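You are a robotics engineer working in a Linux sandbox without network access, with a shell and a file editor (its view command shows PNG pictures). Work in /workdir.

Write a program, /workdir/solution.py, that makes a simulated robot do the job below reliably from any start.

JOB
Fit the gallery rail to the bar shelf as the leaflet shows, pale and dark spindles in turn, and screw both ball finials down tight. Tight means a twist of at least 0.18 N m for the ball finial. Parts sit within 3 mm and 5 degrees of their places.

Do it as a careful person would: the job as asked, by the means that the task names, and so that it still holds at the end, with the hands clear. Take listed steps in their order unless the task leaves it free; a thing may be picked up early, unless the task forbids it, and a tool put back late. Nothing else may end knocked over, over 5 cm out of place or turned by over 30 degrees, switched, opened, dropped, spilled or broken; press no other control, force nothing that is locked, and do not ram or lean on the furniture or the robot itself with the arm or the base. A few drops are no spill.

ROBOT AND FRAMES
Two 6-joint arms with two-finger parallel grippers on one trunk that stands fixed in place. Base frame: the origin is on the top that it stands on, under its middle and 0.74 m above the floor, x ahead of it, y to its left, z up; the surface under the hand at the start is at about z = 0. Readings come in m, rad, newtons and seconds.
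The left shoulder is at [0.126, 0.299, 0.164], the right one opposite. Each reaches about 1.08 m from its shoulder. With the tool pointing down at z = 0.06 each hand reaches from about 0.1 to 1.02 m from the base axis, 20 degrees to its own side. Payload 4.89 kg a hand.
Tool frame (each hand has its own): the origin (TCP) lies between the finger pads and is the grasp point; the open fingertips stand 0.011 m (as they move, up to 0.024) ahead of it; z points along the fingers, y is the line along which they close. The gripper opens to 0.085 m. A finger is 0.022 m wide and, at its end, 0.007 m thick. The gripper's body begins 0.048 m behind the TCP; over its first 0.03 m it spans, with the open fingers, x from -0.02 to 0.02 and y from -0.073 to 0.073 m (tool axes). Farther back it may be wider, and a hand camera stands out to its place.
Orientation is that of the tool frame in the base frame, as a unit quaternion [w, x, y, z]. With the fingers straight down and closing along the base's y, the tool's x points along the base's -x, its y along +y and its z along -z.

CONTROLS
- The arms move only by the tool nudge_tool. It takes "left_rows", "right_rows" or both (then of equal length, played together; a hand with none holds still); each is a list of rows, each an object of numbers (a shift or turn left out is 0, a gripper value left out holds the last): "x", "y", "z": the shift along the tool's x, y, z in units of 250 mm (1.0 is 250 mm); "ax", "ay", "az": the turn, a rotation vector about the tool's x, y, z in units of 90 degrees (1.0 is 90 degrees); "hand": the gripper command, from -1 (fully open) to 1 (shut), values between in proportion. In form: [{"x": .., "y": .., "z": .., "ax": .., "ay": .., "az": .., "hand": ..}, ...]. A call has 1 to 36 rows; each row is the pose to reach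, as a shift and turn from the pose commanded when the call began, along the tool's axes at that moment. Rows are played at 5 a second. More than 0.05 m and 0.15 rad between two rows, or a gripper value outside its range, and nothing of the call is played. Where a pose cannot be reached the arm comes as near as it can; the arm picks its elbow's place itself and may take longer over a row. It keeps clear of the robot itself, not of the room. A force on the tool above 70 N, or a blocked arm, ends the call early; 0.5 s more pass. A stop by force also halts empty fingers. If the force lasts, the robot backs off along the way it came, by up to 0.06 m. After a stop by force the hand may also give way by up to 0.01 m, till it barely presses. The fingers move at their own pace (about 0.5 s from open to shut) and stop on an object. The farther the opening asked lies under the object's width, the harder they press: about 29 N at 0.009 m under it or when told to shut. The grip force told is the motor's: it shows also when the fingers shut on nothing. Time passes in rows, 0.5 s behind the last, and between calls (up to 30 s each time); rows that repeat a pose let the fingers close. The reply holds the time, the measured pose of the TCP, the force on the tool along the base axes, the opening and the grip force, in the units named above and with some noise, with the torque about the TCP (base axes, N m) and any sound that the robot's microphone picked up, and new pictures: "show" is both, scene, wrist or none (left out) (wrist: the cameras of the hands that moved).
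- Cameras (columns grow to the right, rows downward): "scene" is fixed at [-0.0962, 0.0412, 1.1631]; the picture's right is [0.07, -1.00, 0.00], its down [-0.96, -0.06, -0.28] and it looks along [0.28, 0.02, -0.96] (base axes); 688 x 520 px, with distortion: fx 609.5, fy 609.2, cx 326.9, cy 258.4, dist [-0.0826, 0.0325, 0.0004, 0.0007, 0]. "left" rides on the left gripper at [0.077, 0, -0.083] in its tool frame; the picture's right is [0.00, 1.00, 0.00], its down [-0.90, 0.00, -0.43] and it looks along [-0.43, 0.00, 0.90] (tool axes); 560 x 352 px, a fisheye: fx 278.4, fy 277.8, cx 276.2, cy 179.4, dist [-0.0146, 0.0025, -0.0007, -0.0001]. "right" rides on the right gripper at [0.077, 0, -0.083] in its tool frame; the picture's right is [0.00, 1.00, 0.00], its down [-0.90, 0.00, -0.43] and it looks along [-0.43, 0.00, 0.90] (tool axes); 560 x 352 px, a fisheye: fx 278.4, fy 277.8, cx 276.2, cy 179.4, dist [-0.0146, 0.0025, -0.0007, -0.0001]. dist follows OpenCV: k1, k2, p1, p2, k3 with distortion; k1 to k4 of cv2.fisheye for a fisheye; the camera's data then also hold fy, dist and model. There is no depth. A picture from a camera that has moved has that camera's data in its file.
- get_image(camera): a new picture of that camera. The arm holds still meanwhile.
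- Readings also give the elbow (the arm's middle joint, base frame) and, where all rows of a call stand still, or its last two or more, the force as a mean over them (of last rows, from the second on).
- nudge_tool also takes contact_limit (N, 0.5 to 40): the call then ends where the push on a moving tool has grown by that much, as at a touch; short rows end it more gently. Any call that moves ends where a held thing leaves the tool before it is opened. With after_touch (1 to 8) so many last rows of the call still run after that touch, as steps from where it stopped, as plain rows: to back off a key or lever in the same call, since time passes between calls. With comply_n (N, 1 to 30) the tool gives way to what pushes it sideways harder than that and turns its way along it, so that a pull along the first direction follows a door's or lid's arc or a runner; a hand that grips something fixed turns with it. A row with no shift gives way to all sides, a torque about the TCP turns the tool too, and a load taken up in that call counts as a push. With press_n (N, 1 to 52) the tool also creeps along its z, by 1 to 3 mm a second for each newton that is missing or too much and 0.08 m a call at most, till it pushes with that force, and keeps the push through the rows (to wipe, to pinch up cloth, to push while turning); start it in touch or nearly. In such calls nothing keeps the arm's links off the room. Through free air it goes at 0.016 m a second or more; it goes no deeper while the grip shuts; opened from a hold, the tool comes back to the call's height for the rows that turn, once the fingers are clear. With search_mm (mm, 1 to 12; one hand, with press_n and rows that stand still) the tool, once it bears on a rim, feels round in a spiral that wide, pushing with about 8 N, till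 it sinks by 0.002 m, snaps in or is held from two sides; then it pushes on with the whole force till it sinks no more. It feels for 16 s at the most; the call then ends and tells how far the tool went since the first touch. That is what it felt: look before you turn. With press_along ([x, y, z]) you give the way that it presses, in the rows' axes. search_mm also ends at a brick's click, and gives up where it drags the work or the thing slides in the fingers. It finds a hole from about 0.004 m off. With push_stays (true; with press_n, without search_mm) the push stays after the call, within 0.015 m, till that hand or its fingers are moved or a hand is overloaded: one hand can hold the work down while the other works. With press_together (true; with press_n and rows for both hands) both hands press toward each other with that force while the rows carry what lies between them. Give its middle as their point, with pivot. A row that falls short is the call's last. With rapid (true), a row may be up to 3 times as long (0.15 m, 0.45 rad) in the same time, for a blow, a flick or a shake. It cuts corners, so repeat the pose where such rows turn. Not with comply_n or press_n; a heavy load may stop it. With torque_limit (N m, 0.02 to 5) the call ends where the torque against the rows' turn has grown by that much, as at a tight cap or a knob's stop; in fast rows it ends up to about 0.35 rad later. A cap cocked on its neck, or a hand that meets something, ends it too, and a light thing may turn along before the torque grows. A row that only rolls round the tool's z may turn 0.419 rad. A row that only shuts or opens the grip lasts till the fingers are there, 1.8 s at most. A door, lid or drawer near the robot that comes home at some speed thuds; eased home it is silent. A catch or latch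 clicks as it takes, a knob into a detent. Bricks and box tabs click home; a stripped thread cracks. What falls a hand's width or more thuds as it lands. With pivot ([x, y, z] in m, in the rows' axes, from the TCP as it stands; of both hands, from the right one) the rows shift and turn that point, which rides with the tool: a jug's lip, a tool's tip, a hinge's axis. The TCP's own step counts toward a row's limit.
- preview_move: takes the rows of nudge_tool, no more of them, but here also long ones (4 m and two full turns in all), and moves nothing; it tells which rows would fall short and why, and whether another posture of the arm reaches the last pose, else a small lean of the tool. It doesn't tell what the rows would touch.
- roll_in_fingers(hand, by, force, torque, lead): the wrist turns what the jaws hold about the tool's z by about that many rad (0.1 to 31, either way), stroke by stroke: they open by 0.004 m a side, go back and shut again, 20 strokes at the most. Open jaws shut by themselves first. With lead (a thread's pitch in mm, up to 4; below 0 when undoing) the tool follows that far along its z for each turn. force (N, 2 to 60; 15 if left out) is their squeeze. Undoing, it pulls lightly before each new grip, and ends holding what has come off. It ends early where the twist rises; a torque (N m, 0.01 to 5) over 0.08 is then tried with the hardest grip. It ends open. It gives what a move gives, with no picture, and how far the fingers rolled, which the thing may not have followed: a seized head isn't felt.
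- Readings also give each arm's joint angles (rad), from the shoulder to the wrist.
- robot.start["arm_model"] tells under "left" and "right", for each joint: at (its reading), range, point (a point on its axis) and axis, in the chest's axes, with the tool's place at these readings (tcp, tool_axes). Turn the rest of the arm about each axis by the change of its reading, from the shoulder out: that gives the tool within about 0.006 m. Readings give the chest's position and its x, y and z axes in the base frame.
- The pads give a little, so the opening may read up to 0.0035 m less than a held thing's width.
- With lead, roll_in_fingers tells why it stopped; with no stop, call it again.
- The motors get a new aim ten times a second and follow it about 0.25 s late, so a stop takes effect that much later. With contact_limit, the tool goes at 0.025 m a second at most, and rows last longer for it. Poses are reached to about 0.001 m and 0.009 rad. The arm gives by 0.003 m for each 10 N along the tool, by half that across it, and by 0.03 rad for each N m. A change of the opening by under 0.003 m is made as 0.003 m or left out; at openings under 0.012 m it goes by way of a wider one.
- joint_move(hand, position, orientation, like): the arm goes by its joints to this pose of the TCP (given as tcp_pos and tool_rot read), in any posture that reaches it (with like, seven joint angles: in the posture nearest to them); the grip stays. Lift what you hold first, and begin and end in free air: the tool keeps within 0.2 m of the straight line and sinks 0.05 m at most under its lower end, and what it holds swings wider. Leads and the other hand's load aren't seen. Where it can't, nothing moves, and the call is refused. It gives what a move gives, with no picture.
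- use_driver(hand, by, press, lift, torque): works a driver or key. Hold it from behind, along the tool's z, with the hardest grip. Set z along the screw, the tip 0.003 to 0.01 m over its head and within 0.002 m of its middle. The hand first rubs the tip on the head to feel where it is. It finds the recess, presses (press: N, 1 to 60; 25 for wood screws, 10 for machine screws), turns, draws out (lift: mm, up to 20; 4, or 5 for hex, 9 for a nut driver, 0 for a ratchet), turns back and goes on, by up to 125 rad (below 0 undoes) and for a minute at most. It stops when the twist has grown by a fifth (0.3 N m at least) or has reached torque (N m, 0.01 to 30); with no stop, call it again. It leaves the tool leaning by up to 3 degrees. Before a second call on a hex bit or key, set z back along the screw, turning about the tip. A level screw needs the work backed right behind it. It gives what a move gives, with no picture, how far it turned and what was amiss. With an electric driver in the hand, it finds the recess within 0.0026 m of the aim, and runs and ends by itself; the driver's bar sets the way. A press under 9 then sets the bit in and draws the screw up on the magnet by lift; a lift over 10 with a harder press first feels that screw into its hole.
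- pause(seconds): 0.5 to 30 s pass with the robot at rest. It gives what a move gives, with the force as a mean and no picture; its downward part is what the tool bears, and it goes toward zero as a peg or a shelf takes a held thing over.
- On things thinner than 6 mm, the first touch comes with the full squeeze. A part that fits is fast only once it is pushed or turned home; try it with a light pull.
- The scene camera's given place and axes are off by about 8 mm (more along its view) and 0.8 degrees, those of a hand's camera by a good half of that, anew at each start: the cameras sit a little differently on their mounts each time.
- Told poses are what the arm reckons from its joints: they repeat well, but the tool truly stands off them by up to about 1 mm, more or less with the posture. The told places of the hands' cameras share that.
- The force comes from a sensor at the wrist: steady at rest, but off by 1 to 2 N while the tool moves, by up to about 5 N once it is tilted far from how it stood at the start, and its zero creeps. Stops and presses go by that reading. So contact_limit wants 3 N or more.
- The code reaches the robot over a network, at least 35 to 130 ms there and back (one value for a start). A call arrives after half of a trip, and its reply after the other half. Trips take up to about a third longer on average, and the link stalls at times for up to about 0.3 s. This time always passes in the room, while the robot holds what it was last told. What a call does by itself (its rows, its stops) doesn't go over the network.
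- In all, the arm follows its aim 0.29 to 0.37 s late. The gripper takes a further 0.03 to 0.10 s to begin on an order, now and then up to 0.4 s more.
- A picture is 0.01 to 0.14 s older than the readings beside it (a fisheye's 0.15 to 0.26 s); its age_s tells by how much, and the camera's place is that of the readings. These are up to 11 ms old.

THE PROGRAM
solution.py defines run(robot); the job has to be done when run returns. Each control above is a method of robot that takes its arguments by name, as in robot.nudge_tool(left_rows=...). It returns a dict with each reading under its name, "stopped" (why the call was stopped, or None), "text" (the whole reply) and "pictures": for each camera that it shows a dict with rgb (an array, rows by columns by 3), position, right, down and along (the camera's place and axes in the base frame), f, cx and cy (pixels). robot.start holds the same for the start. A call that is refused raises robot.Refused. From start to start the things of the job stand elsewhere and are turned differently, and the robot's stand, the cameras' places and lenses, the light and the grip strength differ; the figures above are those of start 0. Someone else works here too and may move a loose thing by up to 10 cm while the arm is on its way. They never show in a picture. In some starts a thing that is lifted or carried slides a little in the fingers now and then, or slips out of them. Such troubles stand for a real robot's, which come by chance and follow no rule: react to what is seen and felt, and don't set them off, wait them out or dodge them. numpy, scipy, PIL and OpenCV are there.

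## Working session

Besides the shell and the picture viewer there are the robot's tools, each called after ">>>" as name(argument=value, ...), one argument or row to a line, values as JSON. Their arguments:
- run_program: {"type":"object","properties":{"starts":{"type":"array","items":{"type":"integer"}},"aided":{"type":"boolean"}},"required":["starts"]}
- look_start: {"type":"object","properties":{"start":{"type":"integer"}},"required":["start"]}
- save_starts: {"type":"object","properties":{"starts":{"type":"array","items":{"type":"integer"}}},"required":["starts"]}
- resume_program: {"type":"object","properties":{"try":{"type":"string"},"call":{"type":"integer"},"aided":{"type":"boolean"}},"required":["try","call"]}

Start 0 reads:
time_s: 0.0
left_tcp_pos: [0.3593, 0.4311, 0.3531]
left_tool_rot: [0.0, 0.0, 1.0, 0.0]
left_contact_force: [0.0, 0.0, 0.0]
left_moment: [0.0, 0.0, 0.0]
left_gripper_width: 0.0852
left_gripper_force: 0.0
left_joint angles: [-0.501, -0.539, 0.0, 1.941, 1.401, 1.571, -0.501]
left_elbow: [-0.128, 0.3091, 0.5289]
right_tcp_pos: [0.4742, -0.0284, 0.2551]
right_tool_rot: [0.001, 0.0, 1.0, 0.0]
right_contact_force: [0.0, 0.0, 0.0]
right_moment: [0.0, 0.0, 0.0]
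right_gripper_width: 0.0852
right_gripper_force: 0.1
right_joint angles: [0.52, 0.169, 0.0, 1.623, 1.794, 1.571, 0.518]
right_elbow: [0.1182, -0.3788, 0.5828]
chest position: [-0.0, -0.0002, 0.164]
chest axes: [[1.0, 0.0, 0.0], [0.0, 1.0, 0.0], [0.0, 0.0, 1.0]]
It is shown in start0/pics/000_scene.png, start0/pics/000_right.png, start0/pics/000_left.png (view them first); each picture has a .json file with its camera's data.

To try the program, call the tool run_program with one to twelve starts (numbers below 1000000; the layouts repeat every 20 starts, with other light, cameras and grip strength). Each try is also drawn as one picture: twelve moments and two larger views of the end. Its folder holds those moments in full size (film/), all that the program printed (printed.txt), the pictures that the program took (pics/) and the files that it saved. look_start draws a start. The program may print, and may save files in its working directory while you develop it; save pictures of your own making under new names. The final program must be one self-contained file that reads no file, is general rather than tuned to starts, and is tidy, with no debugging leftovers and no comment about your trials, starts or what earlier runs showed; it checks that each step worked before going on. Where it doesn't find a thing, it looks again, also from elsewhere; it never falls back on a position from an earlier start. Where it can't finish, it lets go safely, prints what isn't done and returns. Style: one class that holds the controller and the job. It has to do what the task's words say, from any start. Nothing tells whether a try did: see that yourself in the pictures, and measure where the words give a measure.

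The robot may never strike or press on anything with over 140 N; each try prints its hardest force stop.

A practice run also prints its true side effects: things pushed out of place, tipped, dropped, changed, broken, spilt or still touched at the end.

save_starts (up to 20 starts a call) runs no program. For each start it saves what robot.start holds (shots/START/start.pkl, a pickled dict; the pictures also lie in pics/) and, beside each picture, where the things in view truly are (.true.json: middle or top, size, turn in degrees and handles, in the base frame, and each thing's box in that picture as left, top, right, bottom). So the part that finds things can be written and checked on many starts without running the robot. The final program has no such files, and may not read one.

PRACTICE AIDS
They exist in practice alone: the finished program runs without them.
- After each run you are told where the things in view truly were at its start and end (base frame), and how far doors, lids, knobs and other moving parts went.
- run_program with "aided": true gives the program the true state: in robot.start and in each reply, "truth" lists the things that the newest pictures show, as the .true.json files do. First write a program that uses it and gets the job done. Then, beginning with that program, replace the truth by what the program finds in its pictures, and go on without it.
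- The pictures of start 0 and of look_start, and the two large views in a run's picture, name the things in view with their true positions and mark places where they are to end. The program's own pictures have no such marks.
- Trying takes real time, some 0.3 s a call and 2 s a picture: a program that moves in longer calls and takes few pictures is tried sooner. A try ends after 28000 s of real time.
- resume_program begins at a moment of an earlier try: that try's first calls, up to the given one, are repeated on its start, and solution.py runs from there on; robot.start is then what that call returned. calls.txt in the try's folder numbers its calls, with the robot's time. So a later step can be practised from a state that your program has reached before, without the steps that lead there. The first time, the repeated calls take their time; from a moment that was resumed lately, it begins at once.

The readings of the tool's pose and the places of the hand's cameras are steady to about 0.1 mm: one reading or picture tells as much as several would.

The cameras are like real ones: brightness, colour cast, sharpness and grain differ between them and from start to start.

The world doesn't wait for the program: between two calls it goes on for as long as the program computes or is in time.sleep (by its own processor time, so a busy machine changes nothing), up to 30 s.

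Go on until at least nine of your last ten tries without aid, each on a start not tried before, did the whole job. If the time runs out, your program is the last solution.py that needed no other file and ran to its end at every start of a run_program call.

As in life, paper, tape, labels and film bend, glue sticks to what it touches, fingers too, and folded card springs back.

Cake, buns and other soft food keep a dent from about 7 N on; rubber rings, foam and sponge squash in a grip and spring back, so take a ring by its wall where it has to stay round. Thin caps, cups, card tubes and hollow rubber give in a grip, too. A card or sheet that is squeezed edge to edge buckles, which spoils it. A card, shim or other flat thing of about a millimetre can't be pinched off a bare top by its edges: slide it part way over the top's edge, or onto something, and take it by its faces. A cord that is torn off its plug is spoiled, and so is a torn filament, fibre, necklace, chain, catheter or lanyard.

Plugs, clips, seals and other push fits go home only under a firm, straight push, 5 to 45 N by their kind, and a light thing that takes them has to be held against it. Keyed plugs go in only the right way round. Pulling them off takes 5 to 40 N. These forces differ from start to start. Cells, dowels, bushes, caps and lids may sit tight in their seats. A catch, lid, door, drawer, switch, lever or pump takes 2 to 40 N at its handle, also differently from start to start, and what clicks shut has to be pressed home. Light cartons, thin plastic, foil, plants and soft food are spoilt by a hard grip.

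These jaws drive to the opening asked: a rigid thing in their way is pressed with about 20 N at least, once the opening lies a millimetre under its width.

```bash
cd /workdir; ls -laR . | head -50; cat start0/pics/*.json; nproc; free -g
```

```text
.:
total 16
drwxr-xr-x  4 agent agent 4096 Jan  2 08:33 .
drwxr-xr-x 22 root  root  4096 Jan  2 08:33 ..
drwxr-xr-x  2 agent agent 4096 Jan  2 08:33 pics
drwxr-xr-x  3 agent agent 4096 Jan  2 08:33 start0

./pics:
total 8
drwxr-xr-x 2 agent agent 4096 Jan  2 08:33 .
drwxr-xr-x 4 agent agent 4096 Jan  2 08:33 ..

./start0:
total 12
drwxr-xr-x 3 agent agent 4096 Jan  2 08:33 .
drwxr-xr-x 4 agent agent 4096 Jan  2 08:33 ..
drwxr-xr-x 2 agent agent 4096 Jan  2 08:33 pics

./start0/pics:
total 1032
drwxr-xr-x 2 agent agent   4096 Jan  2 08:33 .
drwxr-xr-x 3 agent agent   4096 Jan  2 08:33 ..
-rw-r--r-- 1 agent agent    273 Jan  1  1970 000_left.json
-rw-r--r-- 1 agent agent 247496 Jan  1  1970 000_left.png
-rw-r--r-- 1 agent agent    272 Jan  1  1970 000_right.json
-rw-r--r-- 1 agent agent 250134 Jan  1  1970 000_right.png
-rw-r--r-- 1 agent agent    277 Jan  1  1970 000_scene.json
-rw-r--r-- 1 agent agent 531206 Jan  1  1970 000_scene.png
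{"position": [0.2819, 0.4301, 0.4351], "right": [0.0001, 1.0, 0.0018], "down": [0.9022, -0.0009, 0.4312], "along": [0.4312, 0.0015, -0.9022], "f": 278.4, "cx": 276.2, "cy": 179.4, "fy": 277.8, "dist": [-0.0146, 0.0025, -0.0007, -0.0001], "model": "fisheye", "age_s": 0.244}{"position": [0.398, -0.0282, 0.3376], "right": [0.0001, 1.0, 0.002], "down": [0.9014, -0.0009, 0.4329], "along": [0.4329, 0.0017, -0.9014], "f": 278.4, "cx": 276.2, "cy": 179.4, "fy": 277.8, "dist": [-0.0146, 0.0025, -0.0007, -0.0001], "model": "fisheye", "age_s": 0.199}{"position": [-0.0962, 0.0412, 1.1631], "right": [0.0665, -0.9978, 0.0], "down": [-0.9566, -0.0638, -0.2844], "along": [0.2838, 0.0189, -0.9587], "f": 609.5, "cx": 326.9, "cy": 258.4, "fy": 609.2, "dist": [-0.0826, 0.0325, 0.0004, 0.0007, 0], "model": "radial", "age_s": 0.117}2
               total        used        free      shared  buff/cache   available
Mem:               3           0           3           0           0           3
Swap:              0           0           0
```

View /workdir/start0/pics/000_scene.png

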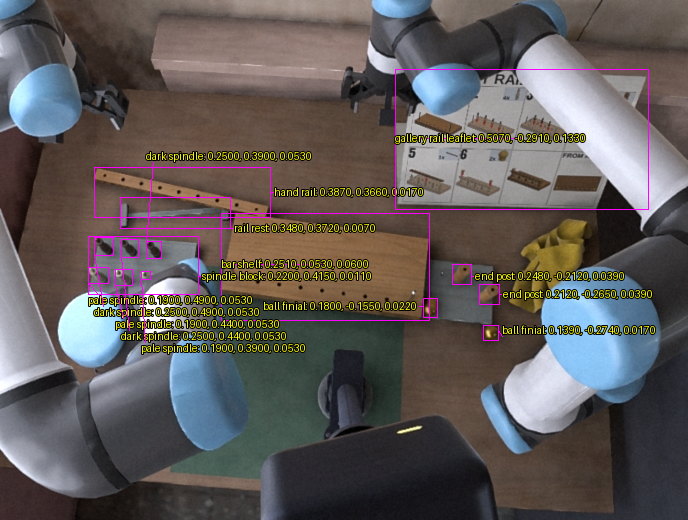

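View /workdir/start0/pics/000_right.png

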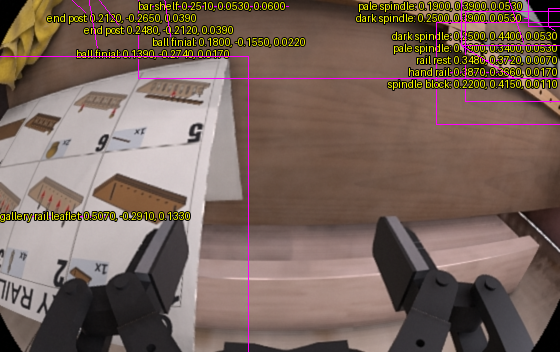

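View /workdir/start0/pics/000_left.png

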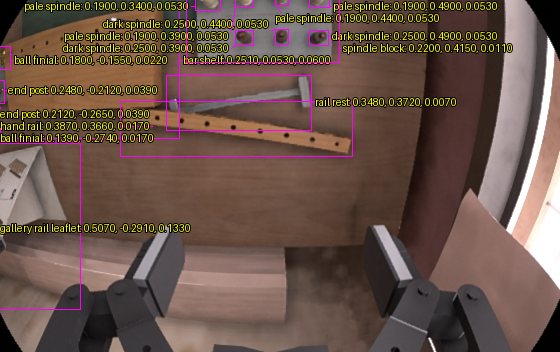

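>>> save_starts(
  starts=[0,1,2,3,4,5,6,7,8,9,10,11,12,13,14,15,16,17,18,19],
)

```text
shots/0: start.pkl, pics/000_scene.true.json, pics/000_right.true.json, pics/000_left.true.json
shots/1: start.pkl, pics/000_scene.true.json, pics/000_right.true.json, pics/000_left.true.json
shots/2: start.pkl, pics/000_scene.true.json, pics/000_right.true.json, pics/000_left.true.json
shots/3: start.pkl, pics/000_scene.true.json, pics/000_right.true.json, pics/000_left.true.json
shots/4: start.pkl, pics/000_scene.true.json, pics/000_right.true.json, pics/000_left.true.json
shots/5: start.pkl, pics/000_scene.true.json, pics/000_right.true.json, pics/000_left.true.json
shots/6: start.pkl, pics/000_scene.true.json, pics/000_right.true.json, pics/000_left.true.json
shots/7: start.pkl, pics/000_scene.true.json, pics/000_right.true.json, pics/000_left.true.json
shots/8: start.pkl, pics/000_scene.true.json, pics/000_right.true.json, pics/000_left.true.json
shots/9: start.pkl, pics/000_scene.true.json, pics/000_right.true.json, pics/000_left.true.json
shots/10: start.pkl, pics/000_scene.true.json, pics/000_right.true.json, pics/000_left.true.json
shots/11: start.pkl, pics/000_scene.true.json, pics/000_right.true.json, pics/000_left.true.json
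shots/12: start.pkl, pics/000_scene.true.json, pics/000_right.true.json, pics/000_left.true.json
shots/13: start.pkl, pics/000_scene.true.json, pics/000_right.true.json, pics/000_left.true.json
shots/14: start.pkl, pics/000_scene.true.json, pics/000_right.true.json, pics/000_left.true.json
shots/15: start.pkl, pics/000_scene.true.json, pics/000_right.true.json, pics/000_left.true.json
shots/16: start.pkl, pics/000_scene.true.json, pics/000_right.true.json, pics/000_left.true.json
shots/17: start.pkl, pics/000_scene.true.json, pics/000_right.true.json, pics/000_left.true.json
shots/18: start.pkl, pics/000_scene.true.json, pics/000_right.true.json, pics/000_left.true.json
shots/19: start.pkl, pics/000_scene.true.json, pics/000_right.true.json, pics/000_left.true.json
```

>>> look_start(
  start=1,
)

```text
time_s: 0.0
left_tcp_pos: [0.4935, 0.2663, 0.2933]
left_tool_rot: [-0.001, 0.0, 1.0, 0.0]
left_contact_force: [0.0, 0.0, 0.0]
left_moment: [0.0, 0.0, 0.0]
left_gripper_width: 0.0851
left_gripper_force: 0.1
left_joint angles: [0.045, -0.113, 0.0, 1.815, 1.7, 1.571, 0.045]
left_elbow: [0.011, 0.4149, 0.586]
right_tcp_pos: [0.5555, -0.0793, 0.3152]
right_tool_rot: [0.001, 0.0, 1.0, 0.0]
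right_contact_force: [0.0, 0.0, 0.0]
right_moment: [0.0, 0.0, 0.0]
right_gripper_width: 0.0851
right_gripper_force: 0.0
right_joint angles: [0.377, 0.225, 0.0, 1.4, 1.625, 1.571, 0.377]
right_elbow: [0.1451, -0.3789, 0.5781]
chest position: [-0.0, -0.0002, 0.1641]
chest axes: [[1.0, 0.0, 0.0], [0.0, 1.0, 0.0], [0.0, 0.0, 1.0]]
pictures: runs/002_start1/pics/000_scene.png, runs/002_start1/pics/000_right.png, runs/002_start1/pics/000_left.png
```

```bash
cd /workdir; ls -R shots/0; python3 -c "
import json
d=json.load(open('shots/0/pics/000_scene.true.json'))
print(type(d))
for t in (d if isinstance(d,list) else d.items()): print(t)
"; python3 -c "
import pickle
d=pickle.load(open('shots/0/start.pkl','rb'))
for k,v in d.items():
    if k=='pictures':
        for c,p in v.items(): print(c,{a:(b if a!='rgb' else b.shape) for a,b in p.items()})
    else: print(k,v)
"; python3 -c "import cv2,scipy,numpy,sys;print(cv2.__version__,scipy.__version__,numpy.__version__,sys.version)"; pip list 2>/dev/null
```

```text
shots/0:
pics
start.pkl

shots/0/pics:
000_left.json
000_left.png
000_left.true.json
000_right.json
000_right.png
000_right.true.json
000_scene.json
000_scene.png
000_scene.true.json
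<class 'dict'>
('time_s', 0.0)
('things', [{'name': 'bar shelf', 'centre': [0.251, 0.053, 0.06], 'size': [0.39, 0.16, 0.119], 'yaw': -94.0, 'tilt': 0, 'foot_top_z': [0.0, 0.119], 'box': [221, 213, 429, 320]}, {'name': 'pale spindle', 'centre': [0.19, 0.49, 0.053], 'size': [0.018, 0.018, 0.083], 'yaw': -90.0, 'tilt': 0, 'foot_top_z': [0.011, 0.094], 'box': [88, 267, 108, 283]}, {'name': 'dark spindle', 'centre': [0.25, 0.49, 0.053], 'size': [0.018, 0.018, 0.083], 'yaw': -90.0, 'tilt': 0, 'foot_top_z': [0.011, 0.094], 'box': [94, 237, 113, 255]}, {'name': 'pale spindle', 'centre': [0.19, 0.44, 0.053], 'size': [0.018, 0.018, 0.083], 'yaw': -90.0, 'tilt': 0, 'foot_top_z': [0.011, 0.094], 'box': [115, 269, 132, 285]}, {'name': 'dark spindle', 'centre': [0.25, 0.44, 0.053], 'size': [0.018, 0.018, 0.083], 'yaw': -90.0, 'tilt': 0, 'foot_top_z': [0.011, 0.094], 'box': [121, 239, 138, 257]}, {'name': 'pale spindle', 'centre': [0.19, 0.39, 0.053], 'size': [0.018, 0.018, 0.083], 'yaw': -90.0, 'tilt': 0, 'foot_top_z': [0.011, 0.094], 'box': [141, 271, 150, 279]}, {'name': 'dark spindle', 'centre': [0.25, 0.39, 0.053], 'size': [0.018, 0.018, 0.083], 'yaw': -90.0, 'tilt': 0, 'foot_top_z': [0.011, 0.094], 'box': [146, 241, 161, 258]}, {'name': 'pale spindle', 'centre': [0.19, 0.34, 0.053], 'size': [0.018, 0.018, 0.083], 'yaw': -90.0, 'tilt': 0, 'foot_top_z': [0.011, 0.094]}, {'name': 'end post', 'centre': [0.212, -0.265, 0.039], 'size': [0.023, 0.022, 0.06], 'yaw': 110.0, 'tilt': 0, 'foot_top_z': [0.009, 0.069], 'box': [479, 284, 499, 304]}, {'name': 'end post', 'centre': [0.248, -0.212, 0.039], 'size': [0.023, 0.022, 0.06], 'yaw': -115.0, 'tilt': 0, 'foot_top_z': [0.009, 0.069], 'box': [452, 264, 471, 284]}, {'name': 'hand rail', 'centre': [0.387, 0.366, 0.017], 'size': [0.38, 0.024, 0.014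], 'yaw': -100.0, 'tilt': 3, 'foot_top_z': [0.0, 0.033], 'box': [94, 167, 270, 217]}, {'name': 'ball finial', 'centre': [0.18, -0.155, 0.022], 'size': [0.028, 0.028, 0.034], 'yaw': 64.0, 'tilt': 81, 'foot_top_z': [0.0, 0.044], 'box': [423, 298, 437, 317]}, {'name': 'ball finial', 'centre': [0.139, -0.274, 0.017], 'size': [0.028, 0.028, 0.034], 'yaw': -156.0, 'tilt': 0, 'foot_top_z': [0.0, 0.034], 'box': [483, 325, 498, 340]}, {'name': 'gallery rail leaflet', 'centre': [0.507, -0.291, 0.133], 'size': [0.42, 0.193, 0.265], 'yaw': -87.0, 'tilt': 0, 'foot_top_z': [0.0, 0.265], 'box': [395, 69, 648, 209]}, {'name': 'rail rest', 'centre': [0.348, 0.372, 0.007], 'size': [0.224, 0.05, 0.014], 'yaw': -82.0, 'tilt': 0, 'foot_top_z': [0.0, 0.014], 'box': [120, 197, 230, 228]}, {'name': 'spindle block', 'centre': [0.22, 0.415, 0.011], 'size': [0.2, 0.12, 0.021], 'yaw': -90.0, 'tilt': 0, 'foot_top_z': [0.0, 0.021], 'box': [88, 236, 198, 294]}])
stopped None
text time_s: 0.0
left_tcp_pos: [0.3593, 0.4311, 0.3531]
left_tool_rot: [0.0, 0.0, 1.0, 0.0]
left_contact_force: [0.0, 0.0, 0.0]
left_moment: [0.0, 0.0, 0.0]
left_gripper_width: 0.0852
left_gripper_force: 0.0
left_joint angles: [-0.501, -0.539, 0.0, 1.941, 1.401, 1.571, -0.501]
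left_elbow: [-0.128, 0.3091, 0.5289]
right_tcp_pos: [0.4742, -0.0284, 0.2551]
right_tool_rot: [0.001, 0.0, 1.0, 0.0]
right_contact_force: [0.0, 0.0, 0.0]
right_moment: [0.0, 0.0, 0.0]
right_gripper_width: 0.0852
right_gripper_force: 0.1
right_joint angles: [0.52, 0.169, 0.0, 1.623, 1.794, 1.571, 0.518]
right_elbow: [0.1182, -0.3788, 0.5828]
chest position: [-0.0, -0.0002, 0.164]
chest axes: [[1.0, 0.0, 0.0], [0.0, 1.0, 0.0], [0.0, 0.0, 1.0]]
time_s 0.0
left_tcp_pos [0.3593, 0.4311, 0.3531]
left_tool_rot [0.0, 0.0, 1.0, 0.0]
left_contact_force [0.0, 0.0, 0.0]
left_moment [0.0, 0.0, 0.0]
left_gripper_width 0.0852
left_gripper_force 0.0
left_joint angles [-0.501, -0.539, 0.0, 1.941, 1.401, 1.571, -0.501]
left_elbow [-0.128, 0.3091, 0.5289]
right_tcp_pos [0.4742, -0.0284, 0.2551]
right_tool_rot [0.001, 0.0, 1.0, 0.0]
right_contact_force [0.0, 0.0, 0.0]
right_moment [0.0, 0.0, 0.0]
right_gripper_width 0.0852
right_gripper_force 0.1
right_joint angles [0.52, 0.169, 0.0, 1.623, 1.794, 1.571, 0.518]
right_elbow [0.1182, -0.3788, 0.5828]
chest position [-0.0, -0.0002, 0.164]
chest axes [[1.0, 0.0, 0.0], [0.0, 1.0, 0.0], [0.0, 0.0, 1.0]]
scene {'position': array([-0.0962,  0.0412,  1.1631]), 'right': array([ 0.0665, -0.9978,  0.    ]), 'down': array([-0.9566, -0.0638, -0.2844]), 'along': array([ 0.2838,  0.0189, -0.9587]), 'f': 609.5, 'cx': 326.9, 'cy': 258.4, 'fy': 609.2, 'dist': array([-0.0826,  0.0325,  0.0004,  0.0007,  0.    ]), 'model': 'radial', 'age_s': 0.117, 'rgb': (520, 688, 3)}
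right {'position': array([ 0.398 , -0.0282,  0.3376]), 'right': array([1.e-04, 1.e+00, 2.e-03]), 'down': array([ 9.014e-01, -9.000e-04,  4.329e-01]), 'along': array([ 0.4329,  0.0017, -0.9014]), 'f': 278.4, 'cx': 276.2, 'cy': 179.4, 'fy': 277.8, 'dist': array([-0.0146,  0.0025, -0.0007, -0.0001]), 'model': 'fisheye', 'age_s': 0.199, 'rgb': (352, 560, 3)}
left {'position': array([0.2819, 0.4301, 0.4351]), 'right': array([1.0e-04, 1.0e+00, 1.8e-03]), 'down': array([ 9.022e-01, -9.000e-04,  4.312e-01]), 'along': array([ 0.4312,  0.0015, -0.9022]), 'f': 278.4, 'cx': 276.2, 'cy': 179.4, 'fy': 277.8, 'dist': array([-0.0146,  0.0025, -0.0007, -0.0001]), 'model': 'fisheye', 'age_s': 0.244, 'rgb': (352, 560, 3)}
arm_model {'left': {'at': [-0.50073, -0.53983, 0.0, 1.94028, 1.40063, 1.57097, -0.50039], 'range': [[-2.96706, 2.96706], [-1.65806, 1.95477], [0.0, 0.0], [0.03491, 2.86234], [-1.15192, 4.76475], [-2.96706, 2.96706], [-3.05433, 3.05433]], 'point': [[0.06, 0.42, 0.0], [0.1263, 0.2989, 0.0], [0.1263, 0.2989, 0.0], [-0.1283, 0.309, 0.3646], [0.2106, 0.4945, 0.431], [0.2716, 0.3831, 0.431], [0.3593, 0.4311, 0.331]], 'axis': [[0.0, 0.0, -1.0], [-0.4801, 0.8772, 0.0], [0.0, 0.0, 0.0], [-0.4801, 0.8772, 0.0], [0.4801, -0.8772, 0.0], [0.8772, 0.4801, 0.0001], [0.0, -0.0003, 1.0]], 'slides': [False, False, False, False, False, False, False], 'tcp': [0.3593, 0.4311, 0.189], 'tool_axes': [[-1.0, -0.0005, 0.0], [-0.0005, 1.0, 0.0003], [0.0, 0.0003, -1.0]]}, 'right': {'at': [0.52011, 0.16842, 0.0, 1.62368, 1.79385, 1.57132, 0.51924], 'range': [[-2.96706, 2.96706], [-1.65806, 1.95477], [0.0, 0.0], [0.03491, 2.86234], [-1.15192, 4.76475], [-2.96706, 2.96706], [-3.05433, 3.05433]], 'point': [[0.06, -0.42, 0.0], [-0.0086, -0.3002, 0.0], [-0.0086, -0.3002, 0.0], [0.1184, -0.3785, 0.419], [0.4502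, -0.1885, 0.333], [0.3871, -0.0783, 0.333], [0.4741, -0.0285, 0.2332]], 'axis': [[0.0, 0.0, 1.0], [-0.4969, 0.8678, 0.0], [0.0, 0.0, 0.0], [-0.4969, 0.8678, 0.0], [0.4969, -0.8678, 0.0], [-0.8678, -0.4969, -0.0018], [0.0018, 0.0005, -1.0]], 'slides': [False, False, False, False, False, False, False], 'tcp': [0.4743, -0.0285, 0.0911], 'tool_axes': [[-1.0, -0.0008, -0.0018], [-0.0008, 1.0, 0.0005], [0.0018, 0.0005, -1.0]]}}
4.12.0 1.16.1 2.3.5 3.13.15 (main, Aug  5 2026, 12:25:43) [GCC 15.3.0]
```

View /workdir/runs/002_start1/pics/000_scene.png

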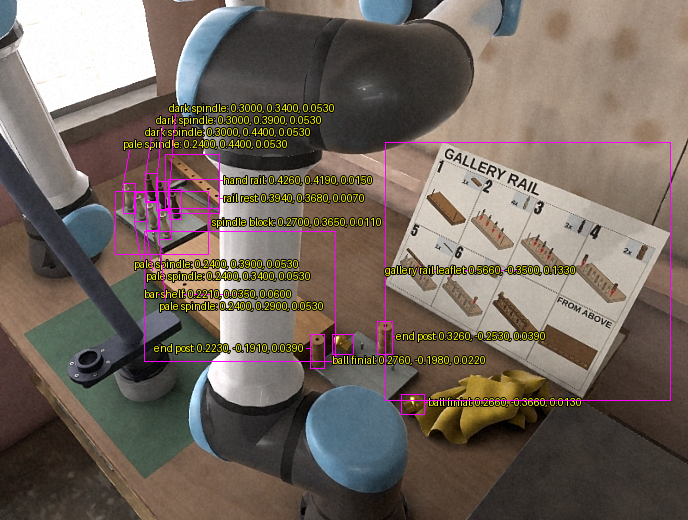

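```bash
cd /workdir; mkdir -p v; python3 -c "
import pickle,cv2,numpy as np,json
for g in range(2):
  ims=[]
  for s in range(g*10,g*10+10):
    d=pickle.load(open(f'shots/{s}/start.pkl','rb'))
    im=d['pictures']['scene']['rgb'][:,:,::-1].copy()
    print(s,im.shape,d['pictures']['scene']['position'],d['left_tcp_pos'],d['right_tcp_pos'],d['chest position'],d['pictures']['left']['f'],d['pictures']['left']['rgb'].shape, d['arm_model']['left']['point'][0])
    im=cv2.resize(im,(550,416));cv2.putText(im,str(s),(5,25),0,1,(0,255,255),2)
    ims.append(im)
  ims+= [ims[0]*0]*2
  cv2.imwrite(f'v/sc{g}.png',np.vstack([np.hstack(ims[i:i+3]) for i in range(0,12,3)]))
"
python3 -c "
import json
for s in range(20):
    T={}
    for c in ['scene','left','right']:
        for t in json.load(open(f'shots/{s}/pics/000_{c}.true.json'))['things']:
            T[(t['name'],tuple(t['centre']))]=t
    print('--',s)
    for k,t in sorted(T.items()):
        if 'spindle' in k[0] and 'block' not in k[0]: continue
        print('  ',t['name'],t['centre'],t['size'],t['yaw'],t['tilt'],t['foot_top_z'])
    print('  ',[(k[0][0],k[1][:2],t['tilt']) for k,t in sorted(T.items()) if 'spindle' in k[0] and 'block' not in k[0]])
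"
```

```text
0 (520, 688, 3) [-0.0962  0.0412  1.1631] [0.3593, 0.4311, 0.3531] [0.4742, -0.0284, 0.2551] [-0.0, -0.0002, 0.164] 278.4 (352, 560, 3) [0.06, 0.42, 0.0]
1 (520, 688, 3) [-0.2356 -0.6546  0.7851] [0.4935, 0.2663, 0.2933] [0.5555, -0.0793, 0.3152] [-0.0, -0.0002, 0.1641] 278.4 (352, 560, 3) [0.06, 0.42, 0.0]
2 (520, 688, 3) [-0.097   0.0061  0.831 ] [0.5347, 0.3695, 0.3547] [0.6251, -0.1191, 0.2604] [-0.0001, -0.0, 0.164] 278.4 (352, 560, 3) [0.06, 0.42, 0.0]
3 (520, 688, 3) [-0.2133  0.5426  0.9788] [0.2414, 0.304, 0.3389] [0.4735, 0.0317, 0.29] [0.0001, -0.0002, 0.1639] 278.4 (352, 560, 3) [0.06, 0.42, 0.0]
4 (520, 688, 3) [-0.512  -0.9317  1.3603] [0.2864, 0.2625, 0.2513] [0.6536, -0.2819, 0.2725] [0.0, -0.0002, 0.164] 278.4 (352, 560, 3) [0.06, 0.42, 0.0]
5 (520, 688, 3) [-0.069   0.1914  1.1356] [0.2954, 0.2517, 0.3526] [0.6537, -0.282, 0.2721] [-0.0001, -0.0001, 0.1641] 278.4 (352, 560, 3) [0.06, 0.42, 0.0]
6 (520, 688, 3) [-0.0651 -0.0698  1.1233] [0.529, 0.1863, 0.2525] [0.4974, -0.2596, 0.3573] [-0.0001, 0.0002, 0.164] 278.4 (352, 560, 3) [0.06, 0.42, 0.0]
7 (520, 688, 3) [-0.0943  0.0063  0.8332] [0.5047, 0.4432, 0.3441] [0.4747, 0.0137, 0.2753] [-0.0, 0.0, 0.1641] 278.4 (352, 560, 3) [0.06, 0.42, 0.0]
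8 (520, 688, 3) [-0.3567 -0.514   0.7306] [0.4963, 0.2624, 0.3357] [0.5488, -0.1157, 0.3469] [-0.0001, -0.0001, 0.1639] 278.4 (352, 560, 3) [0.06, 0.42, 0.0]
9 (520, 688, 3) [-0.2415  0.1562  1.4144] [0.6533, 0.2821, 0.272] [0.4744, 0.0141, 0.3195] [-0.0, -0.0001, 0.1642] 278.4 (352, 560, 3) [0.06, 0.42, 0.0]
10 (520, 688, 3) [-0.2172 -0.9696  0.8546] [0.2793, 0.2689, 0.3224] [0.6535, -0.2822, 0.2721] [0.0, 0.0, 0.1642] 278.4 (352, 560, 3) [0.06, 0.42, 0.0]
11 (520, 688, 3) [-0.2744 -0.5401  0.8225] [0.2895, 0.2587, 0.3271] [0.4738, 0.0155, 0.272] [-0.0002, -0.0001, 0.1641] 278.4 (352, 560, 3) [0.06, 0.42, 0.0]
12 (520, 688, 3) [ 0.0515 -0.8262  0.5208] [0.4694, 0.3072, 0.3433] [0.5543, -0.087, 0.3228] [0.0001, 0.0001, 0.164] 278.4 (352, 560, 3) [0.06, 0.42, 0.0]
13 (520, 688, 3) [ 0.051  -0.8044  0.5267] [0.6321, 0.4056, 0.2879] [0.5702, -0.1909, 0.2918] [-0.0, -0.0, 0.1641] 278.4 (352, 560, 3) [0.06, 0.42, 0.0]
14 (520, 688, 3) [-0.2613 -0.9154  1.584 ] [0.2477, 0.2995, 0.2888] [0.4751, -0.016, 0.301] [-0.0001, -0.0, 0.1641] 278.4 (352, 560, 3) [0.06, 0.42, 0.0]
15 (520, 688, 3) [ 0.0875 -0.8867  0.4865] [0.5465, 0.4072, 0.3303] [0.4729, -0.0391, 0.3545] [0.0, -0.0001, 0.1639] 278.4 (352, 560, 3) [0.06, 0.42, 0.0]
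16 (520, 688, 3) [-0.2063  0.519   1.0435] [0.5362, 0.5955, 0.2952] [0.386, 0.0429, 0.3565] [0.0, -0.0001, 0.1639] 278.4 (352, 560, 3) [0.06, 0.42, 0.0]
17 (520, 688, 3) [ 0.0682 -0.8096  0.6747] [0.6133, 0.4137, 0.2629] [0.5308, -0.1811, 0.3485] [0.0003, 0.0, 0.164] 278.4 (352, 560, 3) [0.06, 0.42, 0.0]
18 (520, 688, 3) [ 0.1242 -0.8483  0.6918] [0.5117, 0.3642, 0.2762] [0.5917, -0.0945, 0.2904] [-0.0002, -0.0, 0.164] 278.4 (352, 560, 3) [0.06, 0.42, 0.0]
19 (520, 688, 3) [-0.0986  0.0098  0.8302] [0.4847, 0.3999, 0.2736] [0.5961, -0.101, 0.2531] [0.0, 0.0, 0.1639] 278.4 (352, 560, 3) [0.06, 0.42, 0.0]
-- 0
   ball finial [0.139, -0.274, 0.017] [0.028, 0.028, 0.034] -156.0 0 [0.0, 0.034]
   ball finial [0.18, -0.155, 0.022] [0.028, 0.028, 0.034] 64.0 81 [0.0, 0.044]
   bar shelf [0.251, 0.053, 0.06] [0.39, 0.16, 0.119] -94.0 0 [0.0, 0.119]
   end post [0.212, -0.265, 0.039] [0.023, 0.022, 0.06] 110.0 0 [0.009, 0.069]
   end post [0.248, -0.212, 0.039] [0.023, 0.022, 0.06] -115.0 0 [0.009, 0.069]
   gallery rail leaflet [0.507, -0.291, 0.133] [0.42, 0.193, 0.265] -87.0 0 [0.0, 0.265]
   hand rail [0.387, 0.366, 0.017] [0.38, 0.024, 0.014] -100.0 3 [0.0, 0.033]
   rail rest [0.348, 0.372, 0.007] [0.224, 0.05, 0.014] -82.0 0 [0.0, 0.014]
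   spindle block [0.22, 0.415, 0.011] [0.2, 0.12, 0.021] -90.0 0 [0.0, 0.021]
   [('d', (0.25, 0.39), 0), ('d', (0.25, 0.44), 0), ('d', (0.25, 0.49), 0), ('p', (0.19, 0.34), 0), ('p', (0.19, 0.39), 0), ('p', (0.19, 0.44), 0), ('p', (0.19, 0.49), 0)]
-- 1
   ball finial [0.266, -0.366, 0.013] [0.028, 0.028, 0.034] -108.0 81 [-0.009, 0.035]
   ball finial [0.276, -0.198, 0.022] [0.028, 0.028, 0.034] -133.0 81 [0.003, 0.041]
   bar shelf [0.221, 0.035, 0.06] [0.39, 0.16, 0.119] -91.0 0 [0.0, 0.119]
   end post [0.223, -0.191, 0.039] [0.023, 0.022, 0.06] -77.0 0 [0.009, 0.069]
   end post [0.326, -0.253, 0.039] [0.023, 0.022, 0.06] 171.0 0 [0.009, 0.069]
   gallery rail leaflet [0.566, -0.35, 0.133] [0.42, 0.193, 0.265] -89.0 0 [0.0, 0.265]
   hand rail [0.426, 0.419, 0.015] [0.38, 0.024, 0.014] 81.0 2 [0.0, 0.03]
   rail rest [0.394, 0.368, 0.007] [0.224, 0.05, 0.014] -88.0 0 [0.0, 0.014]
   spindle block [0.27, 0.365, 0.011] [0.2, 0.12, 0.021] -90.0 0 [0.0, 0.021]
   [('d', (0.3, 0.34), 0), ('d', (0.3, 0.39), 0), ('d', (0.3, 0.44), 0), ('p', (0.24, 0.29), 0), ('p', (0.24, 0.34), 0), ('p', (0.24, 0.39), 0), ('p', (0.24, 0.44), 0)]
-- 2
   ball finial [0.147, -0.173, 0.013] [0.028, 0.028, 0.034] 118.0 81 [-0.006, 0.032]
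   ball finial [0.243, -0.174, 0.017] [0.028, 0.028, 0.034] 107.0 0 [0.0, 0.034]
   bar shelf [0.182, 0.046, 0.06] [0.39, 0.16, 0.119] -93.0 0 [0.0, 0.119]
   end post [0.147, -0.319, 0.03] [0.023, 0.022, 0.06] -116.0 0 [0.0, 0.06]
   end post [0.317, -0.32, 0.011] [0.023, 0.022, 0.06] -98.0 90 [-0.005, 0.027]
   gallery rail leaflet [0.508, -0.335, 0.133] [0.42, 0.193, 0.265] -94.0 0 [0.0, 0.265]
   hand rail [0.354, 0.383, 0.021] [0.38, 0.024, 0.014] -90.0 0 [0.014, 0.028]Traceback (most recent call last):
  File "<string>", line 11, in <module>
    print('  ',t['name'],t['centre'],t['size'],t['yaw'],t['tilt'],t['foot_top_z'])
                                     ~^^^^^^^^
KeyError: 'size'
```

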